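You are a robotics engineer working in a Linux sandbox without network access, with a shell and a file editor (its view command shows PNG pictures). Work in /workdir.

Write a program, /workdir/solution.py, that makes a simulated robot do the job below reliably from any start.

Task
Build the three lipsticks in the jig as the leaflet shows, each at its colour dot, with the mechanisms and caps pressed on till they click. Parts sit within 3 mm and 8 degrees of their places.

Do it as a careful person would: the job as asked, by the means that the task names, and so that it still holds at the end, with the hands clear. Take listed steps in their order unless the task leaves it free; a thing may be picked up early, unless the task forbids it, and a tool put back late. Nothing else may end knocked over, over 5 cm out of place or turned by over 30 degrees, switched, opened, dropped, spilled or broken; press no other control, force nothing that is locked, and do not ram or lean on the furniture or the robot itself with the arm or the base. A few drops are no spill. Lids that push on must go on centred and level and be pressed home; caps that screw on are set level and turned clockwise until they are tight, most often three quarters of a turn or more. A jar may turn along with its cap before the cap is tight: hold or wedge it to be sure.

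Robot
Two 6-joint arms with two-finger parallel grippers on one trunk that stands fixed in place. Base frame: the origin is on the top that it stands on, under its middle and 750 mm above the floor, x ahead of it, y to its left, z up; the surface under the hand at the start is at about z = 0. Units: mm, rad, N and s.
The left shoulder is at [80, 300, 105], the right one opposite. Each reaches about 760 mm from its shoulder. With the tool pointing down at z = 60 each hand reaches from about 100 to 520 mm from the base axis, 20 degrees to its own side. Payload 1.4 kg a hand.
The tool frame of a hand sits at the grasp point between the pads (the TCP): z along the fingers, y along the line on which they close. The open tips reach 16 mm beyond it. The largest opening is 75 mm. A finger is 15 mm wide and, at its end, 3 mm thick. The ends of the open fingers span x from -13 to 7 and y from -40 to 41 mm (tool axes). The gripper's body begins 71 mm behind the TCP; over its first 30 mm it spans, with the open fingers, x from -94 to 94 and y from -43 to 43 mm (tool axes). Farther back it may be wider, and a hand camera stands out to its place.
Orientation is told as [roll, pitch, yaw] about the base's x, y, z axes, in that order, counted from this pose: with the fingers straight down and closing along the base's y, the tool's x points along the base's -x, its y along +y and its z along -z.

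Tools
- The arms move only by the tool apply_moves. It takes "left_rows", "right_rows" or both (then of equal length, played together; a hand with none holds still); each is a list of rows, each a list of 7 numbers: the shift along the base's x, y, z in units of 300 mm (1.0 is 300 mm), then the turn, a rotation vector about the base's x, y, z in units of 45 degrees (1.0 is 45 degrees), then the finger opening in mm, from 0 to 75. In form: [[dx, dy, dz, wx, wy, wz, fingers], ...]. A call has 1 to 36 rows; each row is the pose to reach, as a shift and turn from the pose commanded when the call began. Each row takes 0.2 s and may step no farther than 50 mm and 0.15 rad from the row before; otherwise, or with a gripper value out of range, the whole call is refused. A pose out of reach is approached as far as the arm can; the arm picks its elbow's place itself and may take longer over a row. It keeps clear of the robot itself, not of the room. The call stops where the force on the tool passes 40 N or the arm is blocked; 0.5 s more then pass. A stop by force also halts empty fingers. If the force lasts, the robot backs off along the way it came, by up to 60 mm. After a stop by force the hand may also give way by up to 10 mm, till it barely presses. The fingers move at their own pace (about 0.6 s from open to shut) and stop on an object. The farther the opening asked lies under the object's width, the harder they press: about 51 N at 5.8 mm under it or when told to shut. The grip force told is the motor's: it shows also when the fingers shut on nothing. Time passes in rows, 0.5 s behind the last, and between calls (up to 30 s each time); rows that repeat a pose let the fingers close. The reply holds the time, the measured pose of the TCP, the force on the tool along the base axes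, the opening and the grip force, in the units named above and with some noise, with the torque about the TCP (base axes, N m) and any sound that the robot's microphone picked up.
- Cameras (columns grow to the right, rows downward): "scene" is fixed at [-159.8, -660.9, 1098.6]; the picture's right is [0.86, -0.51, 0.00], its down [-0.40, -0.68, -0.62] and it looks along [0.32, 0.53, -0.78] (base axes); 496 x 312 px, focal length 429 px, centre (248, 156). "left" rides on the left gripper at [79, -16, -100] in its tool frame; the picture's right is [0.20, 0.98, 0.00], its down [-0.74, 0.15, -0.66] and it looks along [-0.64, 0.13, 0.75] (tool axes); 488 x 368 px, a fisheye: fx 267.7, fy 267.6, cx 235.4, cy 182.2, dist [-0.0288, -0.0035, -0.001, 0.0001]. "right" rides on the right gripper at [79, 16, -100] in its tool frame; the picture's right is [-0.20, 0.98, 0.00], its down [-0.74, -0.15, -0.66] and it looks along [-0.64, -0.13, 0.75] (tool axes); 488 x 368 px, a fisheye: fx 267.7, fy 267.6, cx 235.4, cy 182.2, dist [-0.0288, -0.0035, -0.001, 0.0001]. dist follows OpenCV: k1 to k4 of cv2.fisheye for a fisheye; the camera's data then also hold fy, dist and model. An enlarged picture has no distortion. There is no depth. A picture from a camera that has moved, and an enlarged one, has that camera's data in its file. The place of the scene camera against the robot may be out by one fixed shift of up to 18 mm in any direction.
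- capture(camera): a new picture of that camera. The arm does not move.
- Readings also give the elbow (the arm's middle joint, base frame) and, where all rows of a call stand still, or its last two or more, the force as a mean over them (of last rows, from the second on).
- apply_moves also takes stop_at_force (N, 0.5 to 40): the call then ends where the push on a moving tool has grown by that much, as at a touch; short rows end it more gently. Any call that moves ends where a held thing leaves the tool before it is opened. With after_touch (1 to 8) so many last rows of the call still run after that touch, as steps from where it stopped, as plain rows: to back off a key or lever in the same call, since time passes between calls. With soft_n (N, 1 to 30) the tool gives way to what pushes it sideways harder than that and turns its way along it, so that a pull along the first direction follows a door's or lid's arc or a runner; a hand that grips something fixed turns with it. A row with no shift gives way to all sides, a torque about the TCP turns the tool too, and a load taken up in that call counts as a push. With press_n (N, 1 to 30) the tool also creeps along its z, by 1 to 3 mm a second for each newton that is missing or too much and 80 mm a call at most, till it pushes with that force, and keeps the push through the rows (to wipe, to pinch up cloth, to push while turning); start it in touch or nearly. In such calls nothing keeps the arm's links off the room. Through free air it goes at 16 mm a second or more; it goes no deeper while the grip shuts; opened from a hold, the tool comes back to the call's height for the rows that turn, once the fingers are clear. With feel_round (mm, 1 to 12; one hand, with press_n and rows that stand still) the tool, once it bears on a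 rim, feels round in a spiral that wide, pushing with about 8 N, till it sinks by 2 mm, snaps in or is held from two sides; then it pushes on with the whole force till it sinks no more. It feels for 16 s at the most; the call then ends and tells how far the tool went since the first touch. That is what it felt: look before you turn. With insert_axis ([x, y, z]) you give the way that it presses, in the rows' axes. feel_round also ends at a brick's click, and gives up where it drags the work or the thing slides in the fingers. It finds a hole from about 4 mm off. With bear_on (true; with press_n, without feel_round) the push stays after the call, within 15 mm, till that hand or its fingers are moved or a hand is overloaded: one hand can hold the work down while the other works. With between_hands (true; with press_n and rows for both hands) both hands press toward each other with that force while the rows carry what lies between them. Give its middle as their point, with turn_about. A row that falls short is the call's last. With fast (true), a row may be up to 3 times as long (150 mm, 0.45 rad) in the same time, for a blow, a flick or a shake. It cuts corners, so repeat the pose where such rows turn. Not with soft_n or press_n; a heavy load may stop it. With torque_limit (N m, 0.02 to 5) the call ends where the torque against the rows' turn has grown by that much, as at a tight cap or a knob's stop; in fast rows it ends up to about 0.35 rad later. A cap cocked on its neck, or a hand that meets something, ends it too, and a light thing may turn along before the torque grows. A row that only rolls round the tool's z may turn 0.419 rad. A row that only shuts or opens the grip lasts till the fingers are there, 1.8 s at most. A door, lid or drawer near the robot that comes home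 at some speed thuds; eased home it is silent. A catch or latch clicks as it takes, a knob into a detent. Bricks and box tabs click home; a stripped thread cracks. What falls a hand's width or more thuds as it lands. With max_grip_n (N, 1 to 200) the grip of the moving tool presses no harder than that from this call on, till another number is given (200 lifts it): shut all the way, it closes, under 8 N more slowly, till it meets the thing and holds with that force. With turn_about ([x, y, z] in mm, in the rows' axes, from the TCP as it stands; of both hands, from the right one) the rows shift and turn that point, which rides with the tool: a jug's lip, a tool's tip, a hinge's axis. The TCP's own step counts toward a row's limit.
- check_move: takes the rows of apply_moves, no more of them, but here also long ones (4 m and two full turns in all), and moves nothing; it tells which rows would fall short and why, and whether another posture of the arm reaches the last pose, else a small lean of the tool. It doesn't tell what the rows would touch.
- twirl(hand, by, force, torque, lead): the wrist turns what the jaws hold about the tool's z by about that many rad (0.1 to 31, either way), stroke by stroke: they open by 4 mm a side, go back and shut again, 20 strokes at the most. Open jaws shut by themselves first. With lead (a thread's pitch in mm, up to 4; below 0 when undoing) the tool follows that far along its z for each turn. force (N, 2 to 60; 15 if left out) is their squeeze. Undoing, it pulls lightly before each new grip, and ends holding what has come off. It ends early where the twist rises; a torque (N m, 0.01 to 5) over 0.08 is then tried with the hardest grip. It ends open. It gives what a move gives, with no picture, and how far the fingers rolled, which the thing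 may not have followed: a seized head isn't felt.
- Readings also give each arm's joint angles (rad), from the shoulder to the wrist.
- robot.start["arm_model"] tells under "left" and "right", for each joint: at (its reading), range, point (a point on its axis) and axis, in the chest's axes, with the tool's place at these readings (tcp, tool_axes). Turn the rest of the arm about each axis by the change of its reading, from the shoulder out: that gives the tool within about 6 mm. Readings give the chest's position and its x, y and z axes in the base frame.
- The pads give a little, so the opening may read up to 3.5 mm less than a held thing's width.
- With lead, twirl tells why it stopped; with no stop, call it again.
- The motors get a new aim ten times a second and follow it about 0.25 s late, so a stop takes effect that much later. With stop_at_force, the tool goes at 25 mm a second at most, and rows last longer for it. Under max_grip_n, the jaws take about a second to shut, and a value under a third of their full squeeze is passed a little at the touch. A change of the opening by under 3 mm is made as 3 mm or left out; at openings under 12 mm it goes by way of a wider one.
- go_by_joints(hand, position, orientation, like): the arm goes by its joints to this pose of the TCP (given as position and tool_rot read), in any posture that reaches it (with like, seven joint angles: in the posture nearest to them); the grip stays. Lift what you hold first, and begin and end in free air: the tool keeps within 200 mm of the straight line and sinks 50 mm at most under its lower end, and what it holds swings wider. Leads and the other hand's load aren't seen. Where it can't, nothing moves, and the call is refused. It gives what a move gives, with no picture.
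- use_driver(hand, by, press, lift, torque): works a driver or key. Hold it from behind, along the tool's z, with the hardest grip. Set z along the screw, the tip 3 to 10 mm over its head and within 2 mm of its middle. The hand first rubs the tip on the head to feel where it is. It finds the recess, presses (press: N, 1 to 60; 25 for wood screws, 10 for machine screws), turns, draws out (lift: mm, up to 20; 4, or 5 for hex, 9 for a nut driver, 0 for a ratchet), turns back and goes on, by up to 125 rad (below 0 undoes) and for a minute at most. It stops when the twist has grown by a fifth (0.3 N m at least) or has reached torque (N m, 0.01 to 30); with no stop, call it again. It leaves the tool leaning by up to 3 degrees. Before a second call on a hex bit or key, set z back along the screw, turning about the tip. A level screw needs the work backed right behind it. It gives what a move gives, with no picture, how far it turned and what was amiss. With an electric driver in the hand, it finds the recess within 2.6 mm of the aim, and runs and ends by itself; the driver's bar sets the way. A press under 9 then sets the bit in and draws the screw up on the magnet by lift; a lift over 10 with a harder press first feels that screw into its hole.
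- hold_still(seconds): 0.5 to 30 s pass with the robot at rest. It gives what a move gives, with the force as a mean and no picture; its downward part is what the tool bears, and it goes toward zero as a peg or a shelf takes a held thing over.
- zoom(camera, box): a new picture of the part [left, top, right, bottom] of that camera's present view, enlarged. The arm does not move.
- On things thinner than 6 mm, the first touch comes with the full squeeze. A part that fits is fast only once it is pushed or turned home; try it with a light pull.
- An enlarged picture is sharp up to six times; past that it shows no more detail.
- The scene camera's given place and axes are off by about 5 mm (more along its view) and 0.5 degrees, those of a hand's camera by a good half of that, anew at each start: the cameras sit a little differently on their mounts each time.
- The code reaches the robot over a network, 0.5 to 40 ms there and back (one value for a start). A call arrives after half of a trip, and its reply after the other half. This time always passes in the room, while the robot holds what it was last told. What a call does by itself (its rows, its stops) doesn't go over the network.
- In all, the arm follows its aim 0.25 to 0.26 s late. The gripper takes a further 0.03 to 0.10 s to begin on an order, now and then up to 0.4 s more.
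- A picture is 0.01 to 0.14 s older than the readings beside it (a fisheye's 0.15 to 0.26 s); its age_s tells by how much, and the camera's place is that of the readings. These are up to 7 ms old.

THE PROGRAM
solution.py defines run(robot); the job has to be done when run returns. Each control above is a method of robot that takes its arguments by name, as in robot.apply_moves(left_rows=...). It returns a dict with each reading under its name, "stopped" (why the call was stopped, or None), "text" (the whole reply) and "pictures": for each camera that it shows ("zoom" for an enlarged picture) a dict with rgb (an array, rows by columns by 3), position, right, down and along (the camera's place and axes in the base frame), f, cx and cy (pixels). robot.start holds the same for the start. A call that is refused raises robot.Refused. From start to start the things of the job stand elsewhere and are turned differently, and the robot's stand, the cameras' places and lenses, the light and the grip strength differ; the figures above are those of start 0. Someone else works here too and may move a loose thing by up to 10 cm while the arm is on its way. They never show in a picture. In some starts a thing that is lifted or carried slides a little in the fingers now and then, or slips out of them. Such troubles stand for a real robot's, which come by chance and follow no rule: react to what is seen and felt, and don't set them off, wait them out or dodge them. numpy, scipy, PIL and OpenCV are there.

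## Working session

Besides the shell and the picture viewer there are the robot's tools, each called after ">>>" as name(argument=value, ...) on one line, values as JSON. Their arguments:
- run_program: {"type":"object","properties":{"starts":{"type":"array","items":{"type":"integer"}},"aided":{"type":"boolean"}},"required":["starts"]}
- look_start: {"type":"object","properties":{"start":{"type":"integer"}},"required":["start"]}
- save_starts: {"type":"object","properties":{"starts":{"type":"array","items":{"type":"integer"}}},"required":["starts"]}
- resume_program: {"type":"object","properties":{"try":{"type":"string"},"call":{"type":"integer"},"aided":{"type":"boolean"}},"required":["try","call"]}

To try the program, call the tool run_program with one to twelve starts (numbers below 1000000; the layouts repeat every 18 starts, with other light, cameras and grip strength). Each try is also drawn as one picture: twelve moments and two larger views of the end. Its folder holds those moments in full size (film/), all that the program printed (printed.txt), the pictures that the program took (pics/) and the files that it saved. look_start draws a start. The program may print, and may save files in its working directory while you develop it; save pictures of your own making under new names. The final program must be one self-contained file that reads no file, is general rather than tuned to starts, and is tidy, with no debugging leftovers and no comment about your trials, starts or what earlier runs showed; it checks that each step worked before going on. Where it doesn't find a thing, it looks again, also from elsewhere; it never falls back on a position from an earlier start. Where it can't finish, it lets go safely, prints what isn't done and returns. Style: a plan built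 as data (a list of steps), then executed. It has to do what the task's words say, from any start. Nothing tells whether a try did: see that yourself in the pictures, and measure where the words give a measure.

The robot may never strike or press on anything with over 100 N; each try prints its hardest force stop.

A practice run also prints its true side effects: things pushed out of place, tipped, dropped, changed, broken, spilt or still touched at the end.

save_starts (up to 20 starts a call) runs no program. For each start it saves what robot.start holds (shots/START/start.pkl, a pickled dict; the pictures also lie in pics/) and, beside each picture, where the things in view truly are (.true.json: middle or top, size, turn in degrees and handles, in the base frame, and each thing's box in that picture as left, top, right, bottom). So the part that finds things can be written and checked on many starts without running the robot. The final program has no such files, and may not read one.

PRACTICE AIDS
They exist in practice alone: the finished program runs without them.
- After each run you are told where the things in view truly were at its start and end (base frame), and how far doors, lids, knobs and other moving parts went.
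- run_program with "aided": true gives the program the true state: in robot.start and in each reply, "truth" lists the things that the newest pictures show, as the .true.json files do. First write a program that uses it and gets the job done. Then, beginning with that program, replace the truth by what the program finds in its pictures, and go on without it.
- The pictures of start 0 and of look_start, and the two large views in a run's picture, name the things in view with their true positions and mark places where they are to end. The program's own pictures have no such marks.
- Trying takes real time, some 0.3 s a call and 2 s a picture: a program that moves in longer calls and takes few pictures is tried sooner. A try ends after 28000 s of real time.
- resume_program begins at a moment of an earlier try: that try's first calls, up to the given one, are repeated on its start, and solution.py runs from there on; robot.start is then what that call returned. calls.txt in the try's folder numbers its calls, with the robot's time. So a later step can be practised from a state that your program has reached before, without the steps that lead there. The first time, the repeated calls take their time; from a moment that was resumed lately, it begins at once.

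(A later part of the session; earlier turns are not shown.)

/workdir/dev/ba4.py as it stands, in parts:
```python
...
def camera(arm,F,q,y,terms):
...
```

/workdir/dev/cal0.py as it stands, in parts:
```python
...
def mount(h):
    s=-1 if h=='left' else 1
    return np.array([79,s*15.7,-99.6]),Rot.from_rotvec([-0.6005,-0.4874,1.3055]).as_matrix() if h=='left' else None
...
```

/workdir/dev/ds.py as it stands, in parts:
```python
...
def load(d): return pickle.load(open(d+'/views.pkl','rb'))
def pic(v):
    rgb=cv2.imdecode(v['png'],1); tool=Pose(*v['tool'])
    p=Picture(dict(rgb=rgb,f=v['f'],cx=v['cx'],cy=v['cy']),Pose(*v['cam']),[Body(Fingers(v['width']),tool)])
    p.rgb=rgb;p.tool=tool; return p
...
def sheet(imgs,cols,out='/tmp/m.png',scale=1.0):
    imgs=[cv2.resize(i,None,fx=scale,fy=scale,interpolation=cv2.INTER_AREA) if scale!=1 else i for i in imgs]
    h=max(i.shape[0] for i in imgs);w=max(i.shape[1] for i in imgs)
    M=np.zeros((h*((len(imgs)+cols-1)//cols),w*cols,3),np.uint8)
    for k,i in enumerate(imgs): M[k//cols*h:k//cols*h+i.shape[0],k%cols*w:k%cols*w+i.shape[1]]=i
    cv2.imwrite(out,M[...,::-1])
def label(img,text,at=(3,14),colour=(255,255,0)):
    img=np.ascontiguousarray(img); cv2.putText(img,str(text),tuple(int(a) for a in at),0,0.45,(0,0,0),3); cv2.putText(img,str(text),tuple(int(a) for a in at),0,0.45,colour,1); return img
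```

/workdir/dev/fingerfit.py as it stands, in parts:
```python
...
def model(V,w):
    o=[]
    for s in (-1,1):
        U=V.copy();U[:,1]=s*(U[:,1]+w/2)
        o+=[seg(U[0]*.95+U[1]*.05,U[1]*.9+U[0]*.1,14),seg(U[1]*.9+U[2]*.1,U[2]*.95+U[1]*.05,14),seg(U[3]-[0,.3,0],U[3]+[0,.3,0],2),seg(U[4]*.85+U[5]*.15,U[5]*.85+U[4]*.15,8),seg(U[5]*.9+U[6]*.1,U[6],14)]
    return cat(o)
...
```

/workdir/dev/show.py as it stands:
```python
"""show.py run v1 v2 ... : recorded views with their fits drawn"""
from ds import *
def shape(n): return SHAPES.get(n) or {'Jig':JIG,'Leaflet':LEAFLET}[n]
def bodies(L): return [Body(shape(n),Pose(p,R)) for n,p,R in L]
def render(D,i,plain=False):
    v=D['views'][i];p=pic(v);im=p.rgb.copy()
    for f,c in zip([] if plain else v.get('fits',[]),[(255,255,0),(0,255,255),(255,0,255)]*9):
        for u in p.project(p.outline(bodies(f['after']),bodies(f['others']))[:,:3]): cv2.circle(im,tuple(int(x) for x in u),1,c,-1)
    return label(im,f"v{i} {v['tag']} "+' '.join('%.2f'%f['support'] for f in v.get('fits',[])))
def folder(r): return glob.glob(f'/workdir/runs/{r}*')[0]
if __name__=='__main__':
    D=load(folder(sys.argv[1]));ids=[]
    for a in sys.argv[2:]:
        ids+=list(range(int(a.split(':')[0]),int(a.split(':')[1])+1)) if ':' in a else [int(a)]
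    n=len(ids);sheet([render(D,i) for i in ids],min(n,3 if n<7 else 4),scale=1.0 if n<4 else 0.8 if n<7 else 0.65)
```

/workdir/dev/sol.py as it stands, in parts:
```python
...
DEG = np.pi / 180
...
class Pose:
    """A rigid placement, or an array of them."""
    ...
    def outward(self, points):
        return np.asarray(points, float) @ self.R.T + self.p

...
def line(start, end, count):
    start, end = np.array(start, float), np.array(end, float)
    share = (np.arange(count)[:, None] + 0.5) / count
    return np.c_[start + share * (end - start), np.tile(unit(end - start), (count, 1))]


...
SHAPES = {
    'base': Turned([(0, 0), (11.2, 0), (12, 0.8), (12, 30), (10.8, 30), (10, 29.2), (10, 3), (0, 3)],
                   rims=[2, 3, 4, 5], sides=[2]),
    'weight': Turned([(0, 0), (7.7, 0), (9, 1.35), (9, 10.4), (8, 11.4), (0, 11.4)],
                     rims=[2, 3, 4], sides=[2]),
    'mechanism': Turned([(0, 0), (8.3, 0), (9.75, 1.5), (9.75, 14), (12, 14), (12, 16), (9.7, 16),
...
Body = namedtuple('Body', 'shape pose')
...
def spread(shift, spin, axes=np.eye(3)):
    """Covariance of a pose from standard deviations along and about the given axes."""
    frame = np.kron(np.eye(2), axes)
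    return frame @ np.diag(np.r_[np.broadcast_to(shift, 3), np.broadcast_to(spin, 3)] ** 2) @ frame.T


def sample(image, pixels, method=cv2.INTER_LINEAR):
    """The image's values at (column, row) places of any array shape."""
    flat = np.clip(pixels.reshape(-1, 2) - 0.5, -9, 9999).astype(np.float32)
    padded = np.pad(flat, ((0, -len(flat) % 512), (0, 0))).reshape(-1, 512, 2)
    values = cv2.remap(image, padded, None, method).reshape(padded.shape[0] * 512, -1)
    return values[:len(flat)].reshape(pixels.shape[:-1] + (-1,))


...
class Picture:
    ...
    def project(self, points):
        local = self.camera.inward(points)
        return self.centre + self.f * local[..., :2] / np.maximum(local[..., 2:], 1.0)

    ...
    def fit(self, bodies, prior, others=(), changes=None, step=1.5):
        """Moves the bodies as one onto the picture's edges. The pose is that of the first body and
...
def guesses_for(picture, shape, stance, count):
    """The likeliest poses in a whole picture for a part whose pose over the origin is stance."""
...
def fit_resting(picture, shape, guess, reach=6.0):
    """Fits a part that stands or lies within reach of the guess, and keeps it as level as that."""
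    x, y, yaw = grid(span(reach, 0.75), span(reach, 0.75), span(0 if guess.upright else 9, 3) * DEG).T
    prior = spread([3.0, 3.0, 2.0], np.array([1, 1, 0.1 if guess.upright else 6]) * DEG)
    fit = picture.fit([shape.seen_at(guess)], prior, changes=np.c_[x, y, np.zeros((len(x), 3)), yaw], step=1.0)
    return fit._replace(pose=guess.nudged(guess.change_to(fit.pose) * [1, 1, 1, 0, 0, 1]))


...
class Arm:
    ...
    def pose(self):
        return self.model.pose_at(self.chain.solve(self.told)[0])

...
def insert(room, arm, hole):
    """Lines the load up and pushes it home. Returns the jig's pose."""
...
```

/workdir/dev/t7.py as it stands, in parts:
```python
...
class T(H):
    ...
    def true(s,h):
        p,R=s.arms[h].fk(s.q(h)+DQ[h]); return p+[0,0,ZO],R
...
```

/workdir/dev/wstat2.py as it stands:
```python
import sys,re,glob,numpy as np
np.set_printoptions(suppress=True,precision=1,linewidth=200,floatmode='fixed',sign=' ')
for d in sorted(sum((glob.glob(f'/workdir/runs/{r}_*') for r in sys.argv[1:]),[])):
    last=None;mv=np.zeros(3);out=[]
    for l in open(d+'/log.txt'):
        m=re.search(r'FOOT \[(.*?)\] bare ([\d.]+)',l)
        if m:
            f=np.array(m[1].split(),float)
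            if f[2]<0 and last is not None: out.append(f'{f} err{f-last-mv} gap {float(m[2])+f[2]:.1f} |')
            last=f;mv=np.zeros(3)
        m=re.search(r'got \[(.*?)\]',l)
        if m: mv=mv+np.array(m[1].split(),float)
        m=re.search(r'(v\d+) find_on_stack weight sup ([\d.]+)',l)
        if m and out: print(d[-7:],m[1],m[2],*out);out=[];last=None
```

>>> run_program(starts=[0,1,3,4,6,7])

```text
start 0: the program ran to its end; ended at 847 s after 728 calls; force stops 0; side effects: none; picture: runs/040_start0/film.png
truly, at the start (base frame, mm): red lipstick base middle [263.0, 261.0, 19.0], turned -83.0 degrees; steel weight middle [297.0, -213.0, 10.0], turned -98.0 degrees; pink dummy bullet middle [173.0, 22.0, 20.0], turned 167.0 degrees; gold collar middle [322.0, 269.0, 9.0], turned -83.0 degrees; black lipstick base middle [270.0, 206.0, 19.0], turned -83.0 degrees; steel weight middle [290.0, -269.0, 10.0], turned -98.0 degrees; red dummy bullet middle [342.0, 87.0, 20.0], turned -16.0 degrees; gold collar middle [357.0, -221.0, 9.0], turned -98.0 degrees; teal lipstick base middle [256.0, 317.0, 19.0], turned -83.0 degrees; steel weight middle [282.0, -324.0, 10.0], turned -98.0 degrees; purple dummy bullet middle [104.0, -56.0, 20.0], turned 85.0 degrees; gold collar middle [342.0, -332.0, 9.0], turned -98.0 degrees; silver mechanism middle [416.0, -229.0, 31.0], turned -98.0 degrees; red lipstick cap middle [389.0, 220.0, 24.0], turned -83.0 degrees; silver mechanism middle [409.0, -285.0, 31.0], turned -98.0 degrees; black lipstick cap middle [375.0, 332.0, 24.0], turned -83.0 degrees
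truly, at the end (base frame, mm): red lipstick base middle [279.0, 46.0, 23.0], turned -126.0 degrees; gold collar middle [280.0, 45.0, 45.0], turned -142.0 degrees; black lipstick base middle [279.0, -20.0, 23.0], turned -127.0 degrees; red dummy bullet middle [279.0, -20.0, 65.0], turned -40.0 degrees; gold collar middle [279.0, -86.0, 45.0], turned -77.0 degrees; teal lipstick base middle [279.0, -86.0, 23.0], turned -173.0 degrees; silver mechanism middle [279.0, -86.0, 51.0], turned -68.0 degrees; red lipstick cap middle [279.0, 46.0, 69.0], turned -124.0 degrees; black lipstick cap middle [279.0, -20.0, 69.0], turned -142.0 degrees; teal lipstick cap middle [279.0, -87.0, 69.0], turned -137.0 degrees; blue nest middle [260.0, -446.0, 21.0], turned -90.0 degrees; yellow die spring middle [384.0, -444.0, 39.0], turned -90.0 degrees; brass thumb nut middle [322.0, -444.0, 17.0], turned -90.0 degrees; yellow die spring middle [384.0, -502.0, 39.0], turned -90.0 degrees; brass thumb nut middle [322.0, -502.0, 17.0], turned -90.0 degrees; white shell tray middle [322.0, 269.0, 6.0], turned -83.0 degrees

start 1: the program ran to its end; ended at 827 s after 781 calls; force stops 0; side effects: none; picture: runs/040_start1/film.png
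truly, at the start (base frame, mm): red lipstick base middle [183.0, 500.0, 19.0], turned -73.0 degrees; steel weight middle [133.0, 25.0, 10.0], turned -77.0 degrees; pink dummy bullet middle [380.0, 346.0, 20.0], turned -35.0 degrees; gold collar middle [240.0, 517.0, 9.0], turned -73.0 degrees; black lipstick base middle [199.0, 446.0, 19.0], turned -73.0 degrees; steel weight middle [146.0, -30.0, 10.0], turned -77.0 degrees; red dummy bullet middle [154.0, 296.0, 20.0], turned -155.0 degrees; gold collar middle [191.0, 39.0, 9.0], turned -77.0 degrees; teal lipstick base middle [167.0, 554.0, 19.0], turned -73.0 degrees; steel weight middle [158.0, -84.0, 10.0], turned -77.0 degrees; purple dummy bullet middle [336.0, 321.0, 20.0], turned -60.0 degrees; gold collar middle [217.0, -71.0, 9.0], turned -77.0 degrees; silver mechanism middle [250.0, 52.0, 31.0], turned -77.0 degrees; red lipstick cap middle [314.0, 481.0, 24.0], turned -73.0 degrees; silver mechanism middle [263.0, -2.0, 31.0], turned -77.0 degrees; black lipstick cap middle [282.0, 588.0, 24.0], turned -73.0 degrees
truly, at the end (base frame, mm): red lipstick base middle [279.0, 296.0, 23.0], turned -143.0 degrees; pink dummy bullet middle [279.0, 296.0, 65.0], turned -35.0 degrees; gold collar middle [279.0, 229.0, 45.0], turned -144.0 degrees; black lipstick base middle [279.0, 230.0, 23.0], turned -131.0 degrees; teal lipstick base middle [279.0, 164.0, 23.0], turned -176.0 degrees; purple dummy bullet middle [278.0, 164.0, 65.0], turned -78.0 degrees; gold collar middle [279.0, 163.0, 45.0], turned -38.0 degrees; silver mechanism middle [279.0, 296.0, 51.0], turned -26.0 degrees; red lipstick cap middle [279.0, 296.0, 69.0], turned -104.0 degrees; black lipstick cap middle [279.0, 230.0, 69.0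], turned -134.0 degrees; silver mechanism middle [279.0, 164.0, 51.0], turned -47.0 degrees; teal lipstick cap middle [279.0, 164.0, 69.0], turned -143.0 degrees; yellow die spring middle [384.0, -252.0, 39.0], turned -90.0 degrees; bronze bush middle [382.0, -310.0, 24.0], turned -90.0 degrees; brass thumb nut middle [322.0, -252.0, 17.0], turned -90.0 degrees; white shell tray middle [240.0, 517.0, 6.0], turned -73.0 degrees

start 3: the program ran to its end; ended at 1030 s after 857 calls; force stops 0; side effects: none; picture: runs/040_start3/film.png
truly, at the start (base frame, mm): red lipstick base middle [254.0, 389.0, 19.0], turned -119.0 degrees; steel weight middle [273.0, -141.0, 10.0], turned -91.0 degrees; pink dummy bullet middle [344.0, 104.0, 20.0], turned -123.0 degrees; gold collar middle [307.0, 361.0, 9.0], turned -119.0 degrees; black lipstick base middle [227.0, 340.0, 19.0], turned -119.0 degrees; steel weight middle [272.0, -196.0, 10.0], turned -91.0 degrees; red dummy bullet middle [340.0, -42.0, 20.0], turned 135.0 degrees; gold collar middle [333.0, -141.0, 9.0], turned -91.0 degrees; teal lipstick base middle [281.0, 439.0, 19.0], turned -119.0 degrees; steel weight middle [271.0, -252.0, 10.0], turned -91.0 degrees; purple dummy bullet middle [296.0, -39.0, 20.0], turned 135.0 degrees; gold collar middle [331.0, -253.0, 9.0], turned -91.0 degrees; silver mechanism middle [393.0, -142.0, 31.0], turned -91.0 degrees; red lipstick cap middle [332.0, 283.0, 24.0], turned -119.0 degrees; silver mechanism middle [392.0, -198.0, 31.0], turned -91.0 degrees; black lipstick cap middle [386.0, 381.0, 24.0], turned -119.0 degrees
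truly, at the end (base frame, mm): red lipstick base middle [280.0, 146.0, 23.0], turned 168.0 degrees; pink dummy bullet middle [279.0, 146.0, 65.0], turned -135.0 degrees; gold collar middle [279.0, 146.0, 45.0], turned -159.0 degrees; black lipstick base middle [279.0, 79.0, 23.0], turned -141.0 degrees; gold collar middle [279.0, 13.0, 45.0], turned -61.0 degrees; teal lipstick base middle [279.0, 14.0, 23.0], turned 159.0 degrees; silver mechanism middle [279.0, 14.0, 51.0], turned -72.0 degrees; red lipstick cap middle [280.0, 146.0, 69.0], turned -148.0 degrees; black lipstick cap middle [279.0, 79.0, 69.0], turned -180.0 degrees; teal lipstick cap middle [279.0, 13.0, 69.0], turned 180.0 degrees; yellow die spring middle [384.0, -402.0, 39.0], turned -90.0 degrees; white shell tray middle [307.0, 361.0, 6.0], turned -119.0 degrees
[7 mechanism] the mechanism does not go home
[17 cap] the teal cap does not go home

start 4: the program ran to its end; ended at 889 s after 904 calls; force stops 0; side effects: none; picture: runs/040_start4/film.png
truly, at the start (base frame, mm): red lipstick base middle [219.0, 220.0, 19.0], turned -92.0 degrees; steel weight middle [255.0, -262.0, 10.0], turned -91.0 degrees; pink dummy bullet middle [234.0, -113.0, 20.0], turned 61.0 degrees; gold collar middle [279.0, 219.0, 9.0], turned -92.0 degrees; black lipstick base middle [217.0, 164.0, 19.0], turned -92.0 degrees; steel weight middle [254.0, -318.0, 10.0], turned -91.0 degrees; red dummy bullet middle [423.0, 49.0, 20.0], turned -78.0 degrees; gold collar middle [315.0, -263.0, 9.0], turned -91.0 degrees; teal lipstick base middle [220.0, 276.0, 19.0], turned -92.0 degrees; steel weight middle [253.0, -374.0, 10.0], turned -91.0 degrees; gold collar middle [313.0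, -375.0, 9.0], turned -91.0 degrees; silver mechanism middle [375.0, -264.0, 31.0], turned -91.0 degrees; red lipstick cap middle [337.0, 161.0, 24.0], turned -92.0 degrees; silver mechanism middle [374.0, -320.0, 31.0], turned -91.0 degrees; black lipstick cap middle [340.0, 273.0, 24.0], turned -92.0 degrees; silver mechanism middle [373.0, -376.0, 31.0], turned -91.0 degrees
truly, at the end (base frame, mm): gold collar middle [279.0, -136.0, 45.0], turned -131.0 degrees; red dummy bullet middle [279.0, -70.0, 65.0], turned -108.0 degrees; teal lipstick base middle [279.0, -136.0, 23.0], turned -100.0 degrees; red lipstick cap middle [279.0, -4.0, 69.0], turned -101.0 degrees; black lipstick cap middle [279.0, -70.0, 69.0], turned -141.0 degrees; silver mechanism middle [279.0, -136.0, 51.0], turned -40.0 degrees; teal lipstick cap middle [279.0, -136.0, 69.0], turned -132.0 degrees; blue nest middle [260.0, -496.0, 21.0], turned -90.0 degrees; yellow die spring middle [384.0, -494.0, 39.0], turned -90.0 degrees; brass thumb nut middle [322.0, -494.0, 17.0], turned -90.0 degrees; blue parts tray middle [314.0, -319.0, 6.0], turned -91.0 degrees; yellow die spring middle [384.0, -552.0, 39.0], turned -90.0 degrees; brass thumb nut middle [322.0, -552.0, 17.0], turned -90.0 degrees

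start 6: the program ran to its end; ended at 1171 s after 871 calls; force stops 0; side effects: none; picture: runs/040_start6/film.png
truly, at the start (base frame, mm): red lipstick base middle [209.0, 190.0, 19.0], turned -95.0 degrees; steel weight middle [289.0, -261.0, 10.0], turned -98.0 degrees; pink dummy bullet middle [333.0, -190.0, 20.0], turned -163.0 degrees; gold collar middle [268.0, 184.0, 9.0], turned -95.0 degrees; black lipstick base middle [203.0, 134.0, 19.0], turned -95.0 degrees; steel weight middle [282.0, -317.0, 10.0], turned -98.0 degrees; red dummy bullet middle [138.0, -63.0, 20.0], turned 18.0 degrees; gold collar middle [349.0, -269.0, 9.0], turned -98.0 degrees; teal lipstick base middle [214.0, 246.0, 19.0], turned -95.0 degrees; steel weight middle [275.0, -372.0, 10.0], turned -98.0 degrees; purple dummy bullet middle [410.0, 86.0, 20.0], turned 167.0 degrees; gold collar middle [334.0, -380.0, 9.0], turned -98.0 degrees; silver mechanism middle [408.0, -277.0, 31.0], turned -98.0 degrees; red lipstick cap middle [323.0, 123.0, 24.0], turned -95.0 degrees; silver mechanism middle [401.0, -332.0, 31.0], turned -98.0 degrees; black lipstick cap middle [333.0, 235.0, 24.0], turned -95.0 degrees
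truly, at the end (base frame, mm): gold collar middle [279.0, -136.0, 45.0], turned -127.0 degrees; black lipstick base middle [279.0, -70.0, 23.0], turned -106.0 degrees; teal lipstick base middle [279.0, -136.0, 23.0], turned -98.0 degrees; purple dummy bullet middle [279.0, -136.0, 65.0], turned 149.0 degrees; silver mechanism middle [279.0, -136.0, 51.0], turned -61.0 degrees; red lipstick cap middle [279.0, -5.0, 69.0], turned -105.0 degrees; black lipstick cap middle [279.0, -70.0, 69.0], turned -146.0 degrees; teal lipstick cap middle [279.0, -136.0, 69.0], turned -135.0 degrees; blue nest middle [260.0, -496.0, 21.0], turned -90.0 degrees; yellow die spring middle [384.0, -494.0, 39.0], turned -90.0 degrees; brass thumb nut middle [322.0, -494.0, 17.0], turned -90.0 degrees; blue parts tray middle [342.0, -325.0, 6.0], turned -98.0 degrees; yellow die spring middle [384.0, -552.0, 39.0], turned -90.0 degrees; brass thumb nut middle [322.0, -552.0, 17.0], turned -90.0 degrees
[11 bullet] the purple bullet is not where it was seen
[11 bullet] the purple bullet is not under the fingers

start 7: the program ran to its end; ended at 865 s after 727 calls; force stops 0; side effects: none; picture: runs/040_start7/film.png
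truly, at the start (base frame, mm): red lipstick base middle [249.0, 255.0, 19.0], turned -81.0 degrees; steel weight middle [255.0, -187.0, 10.0], turned -89.0 degrees; pink dummy bullet middle [340.0, 46.0, 20.0], turned 75.0 degrees; gold collar middle [309.0, 264.0, 9.0], turned -81.0 degrees; black lipstick base middle [258.0, 199.0, 19.0], turned -81.0 degrees; steel weight middle [256.0, -243.0, 10.0], turned -89.0 degrees; red dummy bullet middle [339.0, 88.0, 20.0], turned 145.0 degrees; gold collar middle [315.0, -186.0, 9.0], turned -89.0 degrees; teal lipstick base middle [240.0, 310.0, 19.0], turned -81.0 degrees; steel weight middle [257.0, -299.0, 10.0], turned -89.0 degrees; purple dummy bullet middle [90.0, -11.0, 20.0], turned -21.0 degrees; gold collar middle [317.0, -298.0, 9.0], turned -89.0 degrees; silver mechanism middle [375.0, -185.0, 31.0], turned -89.0 degrees; red lipstick cap middle [377.0, 218.0, 24.0], turned -81.0 degrees; silver mechanism middle [376.0, -241.0, 31.0], turned -89.0 degrees; black lipstick cap middle [359.0, 329.0, 24.0], turned -81.0 degrees
truly, at the end (base frame, mm): red lipstick base middle [279.0, 96.0, 23.0], turned -120.0 degrees; pink dummy bullet middle [279.0, 96.0, 65.0], turned 64.0 degrees; gold collar middle [280.0, 96.0, 45.0], turned -110.0 degrees; black lipstick base middle [279.0, 30.0, 23.0], turned -102.0 degrees; red dummy bullet middle [279.0, 30.0, 65.0], turned 142.0 degrees; gold collar middle [279.0, -36.0, 45.0], turned -47.0 degrees; teal lipstick base middle [279.0, -36.0, 23.0], turned -112.0 degrees; silver mechanism middle [279.0, -36.0, 51.0], turned -56.0 degrees; red lipstick cap middle [279.0, 96.0, 69.0], turned -111.0 degrees; black lipstick cap middle [279.0, 30.0, 69.0], turned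 -130.0 degrees; teal lipstick cap middle [279.0, -36.0, 69.0], turned -139.0 degrees; blue nest middle [260.0, -396.0, 21.0], turned -90.0 degrees; yellow die spring middle [384.0, -394.0, 39.0], turned -90.0 degrees; brass thumb nut middle [322.0, -394.0, 17.0], turned -90.0 degrees; yellow die spring middle [384.0, -452.0, 39.0], turned -90.0 degrees; brass thumb nut middle [322.0, -452.0, 17.0], turned -90.0 degrees
```

```bash
cd /workdir; cp -r dev/src dev/src_ctx7a; python dev/wstat2.py 040 | sed 's/err\[[^]]*\]//g' | awk -F'|' '{print substr($1,1,18), NF-1, $(NF-1)}'; grep -h FOOT runs/040*/log.txt | awk '{print $NF}' | tr -d ']' | sort -n | sed -n '1p;$p'; awk '/^STEP 11 /,/^STEP 12 /' runs/040_start6/log.txt | grep -v "measure_load\|fit_stack" | cut -c1-140 | head -50; grep PARTS runs/040_start6/log.txt
```

```text
_start0 v77 0.77 [ 6  [-0.4 -0.3 -3.2]  gap 2.4 
_start0 v88 0.65 [ 2  [-0.2  0.2 -5.5]  gap 0.3 
_start0 v99 0.63 [ 1 _start0 v99 0.63 [-0.1  0.2 -3.6]  gap 2.4 
_start1 v67 0.60 [ 3  [ 0.2 -0.1 -5.7]  gap 0.7 
_start1 v77 0.74 [ 1 _start1 v77 0.74 [-0.0 -0.1 -4.0]  gap 2.6 
_start1 v87 0.64 [ 1 _start1 v87 0.64 [-0.5 -0.1 -2.9]  gap 2.4 
_start3 v87 0.55 [ 2  [-0.3 -0.2 -4.7]  gap 0.5 
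_start3 v105 0.81  8  [ 0.9  1.3 -7.4]  gap -2.6 
_start3 v118 0.78  1 _start3 v118 0.78 [-0.1  0.6 -3.8]  gap 1.6 
_start4 v78 0.90 [ 2  [-0.5 -0.2 -4.3]  gap 0.2 
_start4 v91 0.32 [ 3  [ 0.7 -0.1 -5.5]  gap 0.6 
_start4 v107 0.85  5  [-0.2 -0.4 -4.2]  gap 0.1 
_start6 v102 0.61  5  [-0.5 -0.3 -3.9]  gap 2.0 
_start6 v118 0.65  7  [ 0.2  0.3 -4.0]  gap 0.7 
_start6 v136 0.72  8  [-0.3 -0.4 -3.3]  gap -0.1 
_start7 v68 0.66 [ 1 _start7 v68 0.66 [-0.1  0.1 -5.1]  gap 0.6 
_start7 v86 0.73 [ 5  [ 0.4  0.2 -5.0]  gap 1.0 
_start7 v99 0.84 [ 4  [-0.3  0.1 -4.8]  gap 0.2 

9.28
STEP 11 Step(kind='bullet', colour='purple', dot='teal') at call 577
  PICK purple bullet [412.  83.  -4.] right tilt 15 swing 3 cost 1.9 call 578
  #580 r x3 ask [ -2.14  -0.7  -55.73] got [ -2.64  -2.4  -49.1 ] F [ 0.3 -1.7 -0.3] w 29.1   
  SETBACK the purple bullet is not where it was seen call 581
  #582 r x4 ask [ 0.37 -0.71 51.58] got [-1.59 -0.07 45.9 ] F [-3.5 -3.  -1.7] w 29.1   
  PICK purple bullet [434.  89.  -1.] right tilt 20 swing 4 cost 2.3 call 583
  #584 r x3 ask [23.4   4.87  2.74] got [24.29  4.81  6.48] F [ 0.1 -1.2  0. ] w 29.1   
  #585 r x3 ask [ -0.78   2.23 -56.98] got [ -2.32   3.35 -57.14] F [3.7 3.6 0.7] w 29.1   
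  #587 r x4 ask [  0.4   -2.1  -24.62] got [ -0.2   -2.17 -27.74] F [-0.4 -0.1 -0.5] w 29.1 {'stop_at_force': 15}  
  #588 r x2 ask [ 0.39 -0.41  3.1 ] got [0.26 0.11 1.16] F [ 0.2 -0.4 -0.1] w 29.1 {'stop_at_force': 15}  
    v190 grip bullet sup 0.81 n 116 px/mm 9.5 moved [-8.95 -1.73  2.04] [-1.21  0.62 -0.  ] sd [0.09 0.09 0.18]
  #590 r x4 ask [ -8.9   -1.8  -19.12] got [ -8.14  -3.32 -18.17] F [ 0.3  1.3 -0.5] w 29.1 {'stop_at_force': 15}  
  #591 r x2 ask [-0.46  0.66 -1.03] got [ 0.11  0.31 -0.08] F [0.3 0.  1. ] w 29.1 {'stop_at_force': 15}  
    v191 grip bullet sup 0.41 n 116 px/mm 9.3 moved [-6.26  1.64  2.86] [ 0.36 -0.68  0.  ] sd [0.14 0.14 0.2 ]
  SETBACK the purple bullet is not under the fingers call 592
  PICK purple bullet [414.  84.  -3.] right tilt 20 swing 23 cost 2.2 call 599
  #602 r x3 ask [ -1.24  -0.83 -53.48] got [ -2.46  -0.84 -53.3 ] F [1.  0.7 0.6] w 29.1   
  #604 r x4 ask [ 11.12   3.6  -24.7 ] got [ 10.68   2.2  -23.89] F [-0.5  0.3  0.4] w 29.1 {'stop_at_force': 15}  
    v194 grip bullet sup 0.77 n 115 px/mm 9.2 moved [-1.8  -1.6   1.76] [-1.9   0.62 -0.  ] sd [0.07 0.13 0.2 ]
  #606 r x4 ask [ -1.47  -0.02 -22.12] got [ -2.4    0.53 -26.02] F [ 1.5  1.7 -0.3] w 29.1 {'stop_at_force': 15}  
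  #607 r x2 ask [ 0.77 -0.78  3.94] got [ 2.49 -0.55  6.52] F [1.2 0.8 0.1] w 29.1 {'stop_at_force': 15}  
  #608 r x2 ask [-1.06 -0.26 -2.63] got [-1.57 -0.89 -4.09] F [0.7 0.6 0.7] w 29.1 {'stop_at_force': 15}  
  #609 r x2 ask [0.06 0.28 1.53] got [-0.01 -0.12  0.09] F [ 1.  -0.1  0.2] w 29.1 {'stop_at_force': 15}  
    v195 grip bullet sup 0.74 n 116 px/mm 9.0 moved [-3.13  0.93 -0.02] [-2.24  0.73  0.  ] sd [0.06 0.12 0.15]
  #611 r x3 ask [0. 0. 0.] got [ 0.21 -0.22  0.05] F [ 0.7  0.2 -0.6] w 10.4   
  #612 r x2 ask [-0.03 -0.39 14.66] got [ 1.03 -1.74 14.96] F [-0.8 -1.  -1.7] w 10.4   
  SETBACK the purple bullet is still not in its place call 613
  #617 r x2 ask [ 1.8  -1.48  2.37] got [ 1.4  -1.19  2.93] F [-1.2 -0.3  0.2] w 10.4   
    v198 sight_jig Jig sup 0.61 n 1234 px/mm 1.6 moved [ 0.26 -0.48  0.23] [-0.25  0.21 -0.2 ] sd [0.13 0.15 0.2 ]
  #620 r x2 ask [ 0.7  -0.31 -9.75] got [ 1.07 -1.08 -7.67] F [ 0.6  0.2 -0.2] w 10.4   
  #621 r x2 ask [-0.42  0.53 -8.16] got [-0.34  0.67 -8.93] F [0.2 0.2 0.4] w 10.4   
  #623 r x2 ask [-0.06  0.78 -6.76] got [-0.24  1.26 -7.21] F [0.5 0.7 0.9] w 10.4   
  #625 r x5 ask [-0.05  0.56 -9.  ] got [ 0.82 -0.11 -8.22] F [-0.3  0.8  0.5] w 10.4   
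  #626 r x5 ask [-0.1   0.07 -9.01] got [-0.12 -0.56 -8.58] F [0.1 0.4 0.4] w 10.4   
  #627 r x3 ask [-0.06  0.04 -5.36] got [-0.03  0.65 -3.55] F [-0.1  1.2  0.8] w 10.1   
  #628 r x2 ask [-0.02  0.01 -2.01] got [ 0.89  0.22 -1.5 ] F [-2.   1.2  0.4] w 10.1   
  #629 r x3 ask [0. 0. 0.] got [-0.08  0.08 -0.09] F [ 0.3 -0.6  0.4] w 29.1   
  #630 r x5 ask [ 0.36 -0.48 44.75] got [-0.84 -0.75 40.47] F [0.4 0.2 0.7] w 29.1   
    v201 find_on_stack bullet sup 0.64 n 39 px/mm 5.6 moved [0.51 0.13 0.  ] [-0.29  0.39 -0.  ] sd [0.37 0.24 0.34]
  SETBACK the purple bullet is still not in its place call 631
STEP 12 Step(kind='collar', colour='', dot='red') at call 631
PARTS red cap [324. 123.   4.] 0.79; red bullet [138. -64.  -3.] 0.75; pink bullet [ 335. -191.    0.] 0.73; purple bullet [412.  83.  -4.] 0.71; red base [208. 189.   3.] 0.66; teal cap [330. 180.   5.] 0.66; mechanism [ 394. -387.    3.] 0.65; collar [ 350. -269.    6.] 0.64; mechanism [ 409. -277.    6.] 0.64; mechanism [ 402. -332.    3.] 0.62; collar [269. 184.   4.] 0.61; collar [ 335. -379.    3.] 0.61; weight [ 283. -317.    3.] 0.60; black cap [215. 246.  -6.] 0.59; black cap [336. 233.   1.] 0.59; weight [ 275. -370.    1.] 0.59; weight [ 292. -262.    1.] 0.56; black base [204. 134.   3.] 0.52;
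```

```bash
cd /workdir/dev; export OMP_NUM_THREADS=1 OPENBLAS_NUM_THREADS=1; cat > /tmp/w.py <<'E'
import sys; sys.path.insert(0,'/workdir/dev')
from show import *
ims=[]
for r,ids in [('040_start4',[90,91]),('040_start3',[104,105]),('040_start6',[187,189,190,191])]:
    D=load(folder(r))
    for i in ids: ims.append(render(D,i,i in (91,105)))
sheet(ims,4,scale=0.7)
E
python /tmp/w.py; cd ..; awk '/^STEP 4 /,/^STEP 5 /' runs/040_start3/log.txt | grep -v "fit_stack\|measure_load" | cut -c1-120 | tail -26; awk '/^STEP 4 /,/^STEP 5 /' runs/040_start4/log.txt | grep -v "fit_stack\|measure_load" | cut -c1-120 | tail -20
```

```text
   FOOT [-0.06  0.52  8.87] bare 5.712655556175719 pinch [-0.82  0.1   8.  ]
  #280 r x2 ask [-0.68  0.1  -5.17] got [-0.68  0.05 -4.54] F [ 0.7 -0.7  0. ] w 16.3   
   FOOT [0.57 0.09 4.09] bare 5.685298720852889 pinch [-0.81  0.1   7.97]
  #282 r x4 ask [-0.4   0.02 -7.9 ] got [-0.24 -0.98 -8.38] F [-0.2 -0.3  0.2] w 16.3   
   FOOT [-3.27 -4.11 -3.5 ] bare 5.506521102625009 pinch [-0.62  0.08  7.8 ]
  #284 r x2 ask [ 2.24  2.88 -0.3 ] got [ 1.51  2.1  -0.83] F [-1.5 -0.5 -1.2] w 16.3   
   FOOT [-4.07 -4.25 -3.69] bare 4.278856973090579 pinch [ 0.83 -0.13  6.73]
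  #286 r x2 ask [ 2.8   2.97 -0.17] got [2.   2.12 1.27] F [-0.6 -0.7  1.4] w 16.3   
   FOOT [-3.38 -3.18 -2.97] bare 3.9373340280802656 pinch [ 1.1  -0.24  6.78]
  #288 r x2 ask [ 2.32  2.23 -0.68] got [0.5  0.61 0.19] F [-0.8 -1.6  0.6] w 16.3   
   FOOT [-4.56 -4.58 -2.41] bare 2.695363199700664 pinch [ 3.39 -0.53  5.91]
  #290 r x2 ask [ 3.15  3.21 -1.05] got [ 0.51  0.12 -0.2 ] F [-1.8 -1.3  1.8] w 16.3   
   FOOT [-4.53 -4.75 -2.5 ] bare 2.336318783324229 pinch [ 4.05 -0.64  5.56]
  #292 r x2 ask [ 3.12  3.33 -0.99] got [ 0.52  0.13 -0.1 ] F [-2.1 -2.2  1.1] w 16.3   
   FOOT [ 0.08  0.23 -7.84] bare 4.352218819235654 pinch [ 0.31 -0.06  7.48]
  #294 r x2 ask [-0.09 -0.18  2.68] got [-0.   0.1  0.3] F [-2.1 -2.5  0.2] w 16.3   
   FOOT [ 0.48  0.73 -8.6 ] bare 4.641871094243328 pinch [-0.18  0.01  7.76]
  #296 r x2 ask [-0.37 -0.54  3.21] got [0.78 0.92 2.19] F [-2.3 -3.3  0.8] w 16.3   
   FOOT [ 0.91  1.34 -7.44] bare 4.850882053832844 pinch [-0.43  0.08  7.97]
  #298 r x2 ask [-0.67 -0.96  2.39] got [-0.21  0.51  0.89] F [-2.1 -1.7  0. ] w 16.3   
  #299 r x3 ask [0. 0. 0.] got [3.88 5.08 0.55] F [ 0.4 -1.7 -0.1] w 20.2   
  #300 r x3 ask [0. 0. 0.] got [-0.   -0.   -0.01] F [-0.5 -0.5 -0.4] w 36.2   
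  #301 r x5 ask [ 0.25 -0.49 44.96] got [ 1.72  1.38 43.62] F [ 0.1 -1.1 -0.7] w 36.2   
    v105 find_on_stack weight sup 0.81 n 41 px/mm 8.8 moved [ 0.37 -0.02  0.97] [ 0.29 -0.45  0.  ] sd [0.21 0.26 0.52]
  SETBACK the weight is still not in its place call 302
STEP 5 Step(kind='weight', colour='', dot='teal') at call 302
  #253 r x2 ask [ 0.05 -0.63 -3.65] got [-0.43 -0.42 -3.89] F [-0.2  1.4  0.6] w 16.4   
   FOOT [-0.55 -1.43  1.98] bare 6.354331396913485 pinch [-0.44  0.21  7.76]
  #255 r x3 ask [ 0.25  0.87 -5.8 ] got [ 0.28  0.19 -6.12] F [ 0.   0.3 -0.2] w 16.4   
   FOOT [-1.52 -2.58 -2.99] bare 6.399012338083971 pinch [-0.46  0.22  7.81]
  #257 r x2 ask [ 1.    1.77 -1.01] got [ 0.13  1.58 -1.08] F [ 0.3 -0.5 -0.6] w 16.4   
   FOOT [ 0.7  -0.07 -5.35] bare 6.218328350576856 pinch [-0.32  0.2   7.64]
  #259 r x2 ask [-0.52  0.02  0.65] got [ 0.19 -0.39  0.1 ] F [-0.5 -0.3 -0.8] w 16.4   
   FOOT [ 0.68 -0.12 -5.51] bare 6.137296700444965 pinch [-0.23  0.21  7.56]
  #261 r x3 ask [0. 0. 0.] got [1.18 1.2  1.19] F [0.2 0.  0.2] w 20.4   
  #262 r x3 ask [0. 0. 0.] got [ 0.19 -0.2   0.  ] F [-0.2  0.8 -0.4] w 36.4   
  #263 r x5 ask [ 0.56 -0.12 45.01] got [-0.34 -0.91 40.87] F [1.3 1.3 0.1] w 36.4   
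    v91 find_on_stack weight sup 0.32 n 53 px/mm 9.5 moved [-0.39  0.94  5.15] [-0.1  0.1 -0. ] sd [0.25 0.22 0.55]
  SETBACK the weight is still not in its place call 264
  #265 r x4 ask [ 0.45 -0.15 39.56] got [-0.   -0.08 41.68] F [-2.1 -2.4 -1.4] w 36.4   
  #267 r x3 ask [-0.45 -1.46 -2.04] got [-1.17  0.06 -1.48] F [0.3 0.9 0.7] w 36.4   
  #268 r x2 ask [  0.45  -1.49 -25.89] got [  0.78  -2.36 -25.59] F [0.7 1.4 0.2] w 36.4   
    v92 sight_jig Jig sup 0.70 n 927 px/mm 2.1 moved [-0.63 -0.51  0.88] [-0.01  0.36  0.25] sd [0.07 0.05 0.14]
    v93 find_on_stack weight sup 0.37 n 53 px/mm 9.2 moved [-0.14  1.05  4.57] [-0.15 -0.08  0.  ] sd [0.24 0.22 0.57]
  SETBACK the weight is still not in its place call 270
STEP 5 Step(kind='weight', colour='', dot='teal') at call 270
```

View /tmp/m.png

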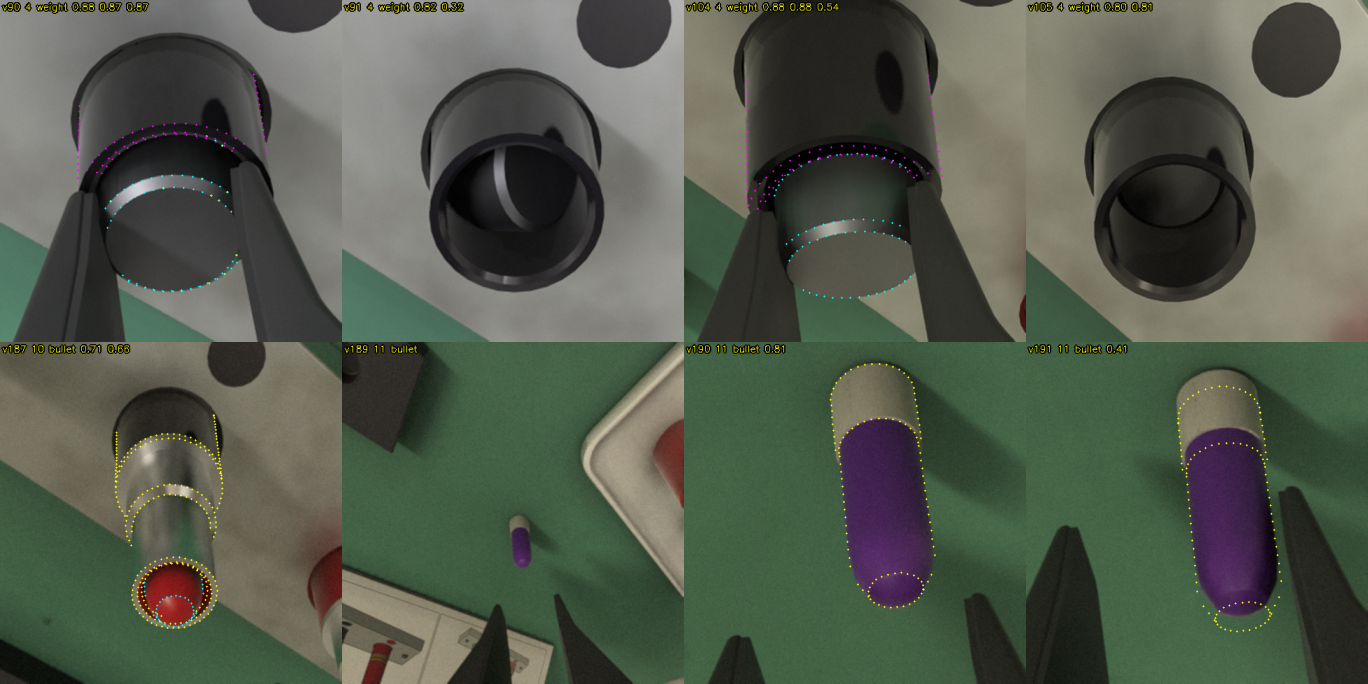

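```bash
cd /workdir/dev; export OMP_NUM_THREADS=1 OPENBLAS_NUM_THREADS=1; cat ds.py | head -40; python - <<'E'
import re,pickle,numpy as np
np.set_printoptions(suppress=True,precision=3,linewidth=200)
d='/workdir/runs/040_start6/'
T=open(d+'texts.txt').read()
B={int(b.split()[0]):b for b in re.split(r'^#(?=\d+ )',T,flags=re.M)[1:]}
V=pickle.load(open(d+'views.pkl','rb'))['views']
for i in range(188,196):
    v=V[i]; c=max(k for k in B if k<v['call'] and 'right_joint' in B[k])
    j=np.array(eval(re.search(r'right_joint angles: (\[.*\])',B[c])[1]))
    print(i,v['side'],v['call'],'solved',v['q'],'read',j,'tool',v['tool'][0].round(1))
print(B[578][:600]); print(B[580])
E
```

```text
"""offline access to recorded views"""
import sys,glob,pickle,re
sys.path.insert(0,'/workdir/dev')
from sol import *
np.set_printoptions(suppress=True,precision=2,linewidth=170)
SURVEY={int(re.search(r'start(\d+)',d).group(1)):d for d in sorted(glob.glob('/workdir/runs/01[2345]_start*'))}
def load(d): return pickle.load(open(d+'/views.pkl','rb'))
def pic(v):
    rgb=cv2.imdecode(v['png'],1); tool=Pose(*v['tool'])
    p=Picture(dict(rgb=rgb,f=v['f'],cx=v['cx'],cy=v['cy']),Pose(*v['cam']),[Body(Fingers(v['width']),tool)])
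    p.rgb=rgb;p.tool=tool; return p
def truth(D):
    T={}
    for v in D['views']:
        for t in v['truth'] or []: T[(t['name'],tuple(t['centre']))]=t
    return list(T.values())
def draw(p,bodies,colour=(255,255,0),img=None,scale=1):
    img=cv2.resize(p.rgb,None,fx=scale,fy=scale,interpolation=cv2.INTER_CUBIC) if img is None else img
    if bodies:
        for u in p.project(p.outline(bodies)[:,:3])*scale: cv2.circle(img,tuple(int(x) for x in u),0 if scale==1 else 1,colour,-1)
    return img
def sheet(imgs,cols,out='/tmp/m.png',scale=1.0):
    imgs=[cv2.resize(i,None,fx=scale,fy=scale,interpolation=cv2.INTER_AREA) if scale!=1 else i for i in imgs]
    h=max(i.shape[0] for i in imgs);w=max(i.shape[1] for i in imgs)
    M=np.zeros((h*((len(imgs)+cols-1)//cols),w*cols,3),np.uint8)
    for k,i in enumerate(imgs): M[k//cols*h:k//cols*h+i.shape[0],k%cols*w:k%cols*w+i.shape[1]]=i
    cv2.imwrite(out,M[...,::-1])
def label(img,text,at=(3,14),colour=(255,255,0)):
    img=np.ascontiguousarray(img); cv2.putText(img,str(text),tuple(int(a) for a in at),0,0.45,(0,0,0),3); cv2.putText(img,str(text),tuple(int(a) for a in at),0,0.45,colour,1); return img
188 right 581 solved [0.84  0.959 0.523 1.316 1.518 0.044] read [0.841 0.967 0.    0.508 1.323 1.52  0.044] tool [407.6  77.5  88.7]
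189 right 586 solved [0.818 0.933 0.603 1.179 1.505 0.019] read [0.82  0.939 0.    0.59  1.187 1.506 0.019] tool [428.4  85.5  83.5]
190 right 589 solved [0.817 0.874 0.817 1.022 1.507 0.018] read [0.819 0.88  0.    0.805 1.03  1.508 0.017] tool [427.9  83.3  57.2]
191 right 592 solved [0.827 0.819 0.987 0.902 1.514 0.026] read [0.829 0.822 0.    0.983 0.906 1.515 0.026] tool [420.1  80.7  39. ]
192 left 597 solved [ 0.512  0.247  1.321  1.217  1.572 -0.031] read [-0.724 -0.579  0.     1.265  1.178  1.272 -0.04 ] tool [382.9 120.1 181. ]
193 right 603 solved [ 0.825  0.816  0.811  1.11   1.394 -0.299] read [ 0.827  0.82   0.     0.801  1.115  1.396 -0.298] tool [410.3  78.4  84.3]
194 right 605 solved [ 0.815  0.845  0.856  1.034  1.393 -0.316] read [ 0.817  0.85   0.     0.846  1.038  1.395 -0.316] tool [420.7  80.7  60.1]
195 right 610 solved [ 0.815  0.837  0.962  0.943  1.393 -0.309] read [ 0.819  0.841  0.     0.955  0.946  1.396 -0.309] tool [419.3  79.4  36.9]
578 check_move []
every row is in reach

580 apply_moves []
clock: 835.8
left_position: [243.1, 383.2, 421.2]
left_tool_rot: [0.101, -1.215, 0.341]
left_wrist_force: [0.1, -0.4, -0.6]
left_moment: [0.01, -0.03, 0.02]
left_width: 41.7
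left_grasp_force: 0.0
left_joint angles: [-0.356, -0.595, 0.0, 1.328, 1.194, 1.656, -0.005]
left_elbow: [-60.2, 254.9, 324.1]
right_position: [395.3, 90.7, 97.7]
right_tool_rot: [0.066, -0.34, 0.794]
right_wrist_force: [0.3, -1.7, -0.3]
right_moment: [-0.03, -0.02, 0.01]
right_width: 29.1
right_grasp_force: 0.1
right_joint angles: [0.841, 0.967, 0.0, 0.508, 1.323, 1.52, 0.044]
right_elbow: [217.9, -122.9, 254.9]
right joints allow a turn about the tool's z of: [2.094, -2.094]
chest position: [-0.2, -0.0, 105.0]
chest axes: [[1.0, 0.0, 0.0], [0.0, 1.0, 0.0], [0.0, 0.0, 1.0]]
```

```bash
cd /workdir/dev; export OMP_NUM_THREADS=1 OPENBLAS_NUM_THREADS=1; python - <<'E'
from ds import *
D=load('/workdir/runs/040_start6')
S=SHAPES['bullet']
for i in range(188,196):
    v=D['views'][i];p=pic(v)
    g=sorted([(s,q) for s,q in guesses_for(p,S,Pose([0,0,0]),10)],key=lambda a:-a[0])
    best=None
    for s,q in g[:4]:
        f=fit_resting(p,S,q)
        for k in range(3): f=p.fit([Body(S,f.pose)],spread(15.,4*DEG))
        if best is None or f.support>best.support: best=f
    print(i,v['side'],'%.2f'%best.support,best.pose.p,'axis',best.pose.axis/DEG,'mid',best.pose.outward(S.middle),'cam',p.camera.p, 'sd',np.sqrt(np.diag(best.covariance))[:3])
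import pickle
class L(pickle.Unpickler):
    def persistent_load(s,k): return None if k=='robot' else globals()[k[6:]]
room,_=L(open('/workdir/runs/040_start6/ck11.pkl','rb')).load()
for a in room.arms: print(a.side,a.model.offsets/DEG,a.model.sag/DEG,a.mount.p)
print(room.jig.p, room.leaflet.p, room.leaflet.R[:,1])
E
grep -h "PICK.*right\|PICK.*left" ../runs/040_start6/log.txt | cut -c1-70 | head -30
```

```text
188 right 0.72 [435.32  89.93  -3.41] axis [ 2.27  2.67 57.19] mid [436.09  90.84  16.05] cam [328.4    9.47 166.61] sd [0.59 0.44 1.09]
189 right 0.75 [433.54  89.3   -3.65] axis [ 1.36  2.26 57.23] mid [434.    90.07  15.83] cam [345.96  12.07 152.64] sd [0.42 0.36 0.87]
190 right 0.81 [423.63  86.78   0.4 ] axis [ 0.58  1.18 57.28] mid [423.82  87.18  19.9 ] cam [345.23   9.92 126.18] sd [0.1  0.1  0.19]
191 right 0.79 [417.28  88.3   -0.3 ] axis [ 1.51  1.94 57.24] mid [417.8   88.96  19.18] cam [337.12   7.31 107.55] sd [0.1  0.1  0.18]
192 left 0.78 [417.13  82.67  -9.87] axis [ 2.31 -1.48 57.23] mid [417.91  82.16   9.61] cam [277.2  157.42 245.94] sd [0.88 0.47 1.75]
193 right 0.76 [424.42  90.28  -4.21] axis [ 1.46  3.27 57.18] mid [424.92  91.39  15.25] cam [357.11 -18.57 153.12] sd [0.33 0.51 0.87]
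194 right 0.79 [421.71  87.33   0.04] axis [ 0.72  2.01 57.26] mid [421.95  88.01  19.53] cam [367.77 -16.7  128.6 ] sd [0.07 0.13 0.2 ]
195 right 0.75 [418.48  88.08   0.18] axis [ 0.92  2.49 57.23] mid [418.8   88.92  19.66] cam [366.19 -17.35 106.17] sd [0.06 0.12 0.15]
left [ 0.    0.07 -0.11  0.09 -0.51  1.94] [0.   0.18 0.21 0.08 0.45 0.  ] [ 81.31 -19.12 -99.02]
right [-0.   -0.37  0.1   4.26  1.52 -3.64] [0.   0.18 0.24 0.11 0.33 0.  ] [  79.44   16.51 -101.94]
[282.96 -69.53  19.5 ] [525.43  17.19   2.1 ] [ 0.04  1.   -0.  ]
  PICK red base [208. 189.   3.] left tilt 5 swing 27 cost 0.3 call 17
  PICK black base [205. 135.   3.] left tilt 10 swing -1 cost 0.1 call
  PICK teal base [216. 247.   2.] left tilt 15 swing -43 cost 0.6 call
  PICK weight [ 275. -370.    1.] right tilt 10 swing -2 cost 0.1 call
  PICK weight [ 284. -315.    2.] right tilt 10 swing 4 cost 0.1 call 
  PICK weight [ 291. -261.    2.] right tilt 10 swing 0 cost 0.1 call 
  PICK mechanism [ 402. -332.    3.] right tilt 10 swing -5 cost 0.3 c
  PICK mechanism [ 394. -388.    4.] right tilt 10 swing 5 cost 0.3 ca
  PICK mechanism [ 410. -278.    3.] right tilt 10 swing -4 cost 0.4 c
  PICK pink bullet [ 336. -189.   -1.] right tilt 10 swing -2 cost 0.2
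  PICK red bullet [138. -64.  -3.] right tilt 10 swing -2 cost 0.1 cal
  PICK purple bullet [412.  83.  -4.] right tilt 15 swing 3 cost 1.9 c
  PICK purple bullet [434.  89.  -1.] right tilt 20 swing 4 cost 2.3 c
  PICK purple bullet [414.  84.  -3.] right tilt 20 swing 23 cost 2.2 
  PICK collar [ 335. -380.    2.] right tilt 10 swing -4 cost 0.2 call
  PICK collar [ 352. -269.    3.] right tilt 10 swing 4 cost 0.2 call 
  PICK collar [272. 183.   2.] left tilt 20 swing -1 cost 0.4 call 709
  PICK red cap [324. 123.   4.] left tilt 10 swing -6 cost 0.3 call 74
  PICK black cap [337. 234.   3.] left tilt 15 swing 3 cost 0.3 call 7
  PICK teal cap [331. 180.   3.] left tilt 20 swing 4 cost 0.5 call 83
```

```bash
cd /workdir/dev; export OMP_NUM_THREADS=1 OPENBLAS_NUM_THREADS=1; python - <<'E'
from ds import *
D=load('/workdir/runs/040_start6')
ims=[]
for i in [188,189,192,193]:
    p=pic(D['views'][i])
    x,y=np.meshgrid(np.arange(330,510,0.5),np.arange(180,0,-0.5))
    P=np.dstack([x,y,0*x]); px=p.project(P)
    im=sample(p.rgb,px).astype(np.uint8)
    for X in range(350,510,50): cv2.line(im,((X-330)*2,0),((X-330)*2,360),(255,255,0),1)
    for Y in range(50,180,50): cv2.line(im,(0,(180-Y)*2),(360,(180-Y)*2),(255,255,0),1)
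    ims.append(label(im,i))
sheet(ims,4)
E
python - <<'E'
import json
for t in json.load(open('/workdir/shots/6/pics/000_scene.true.json')) if False else []: pass
import glob
f=glob.glob('/workdir/shots/6/pics/*scene.true.json')[0]
J=json.load(open(f)); J=J if isinstance(J,list) else J.get('things',J)
for t in J:
    if any(k in t['name'] for k in ('purple','tray','rack','leaf','holder')): print({k:t[k] for k in t if k not in('box',)})
E
```

```text
{'name': 'purple dummy bullet', 'centre': [410.0, 86.0, 20.0], 'size': [12.0, 12.0, 39.0], 'yaw': 167.0, 'tilt': 0, 'foot_top_z': [0.0, 39.0]}
```

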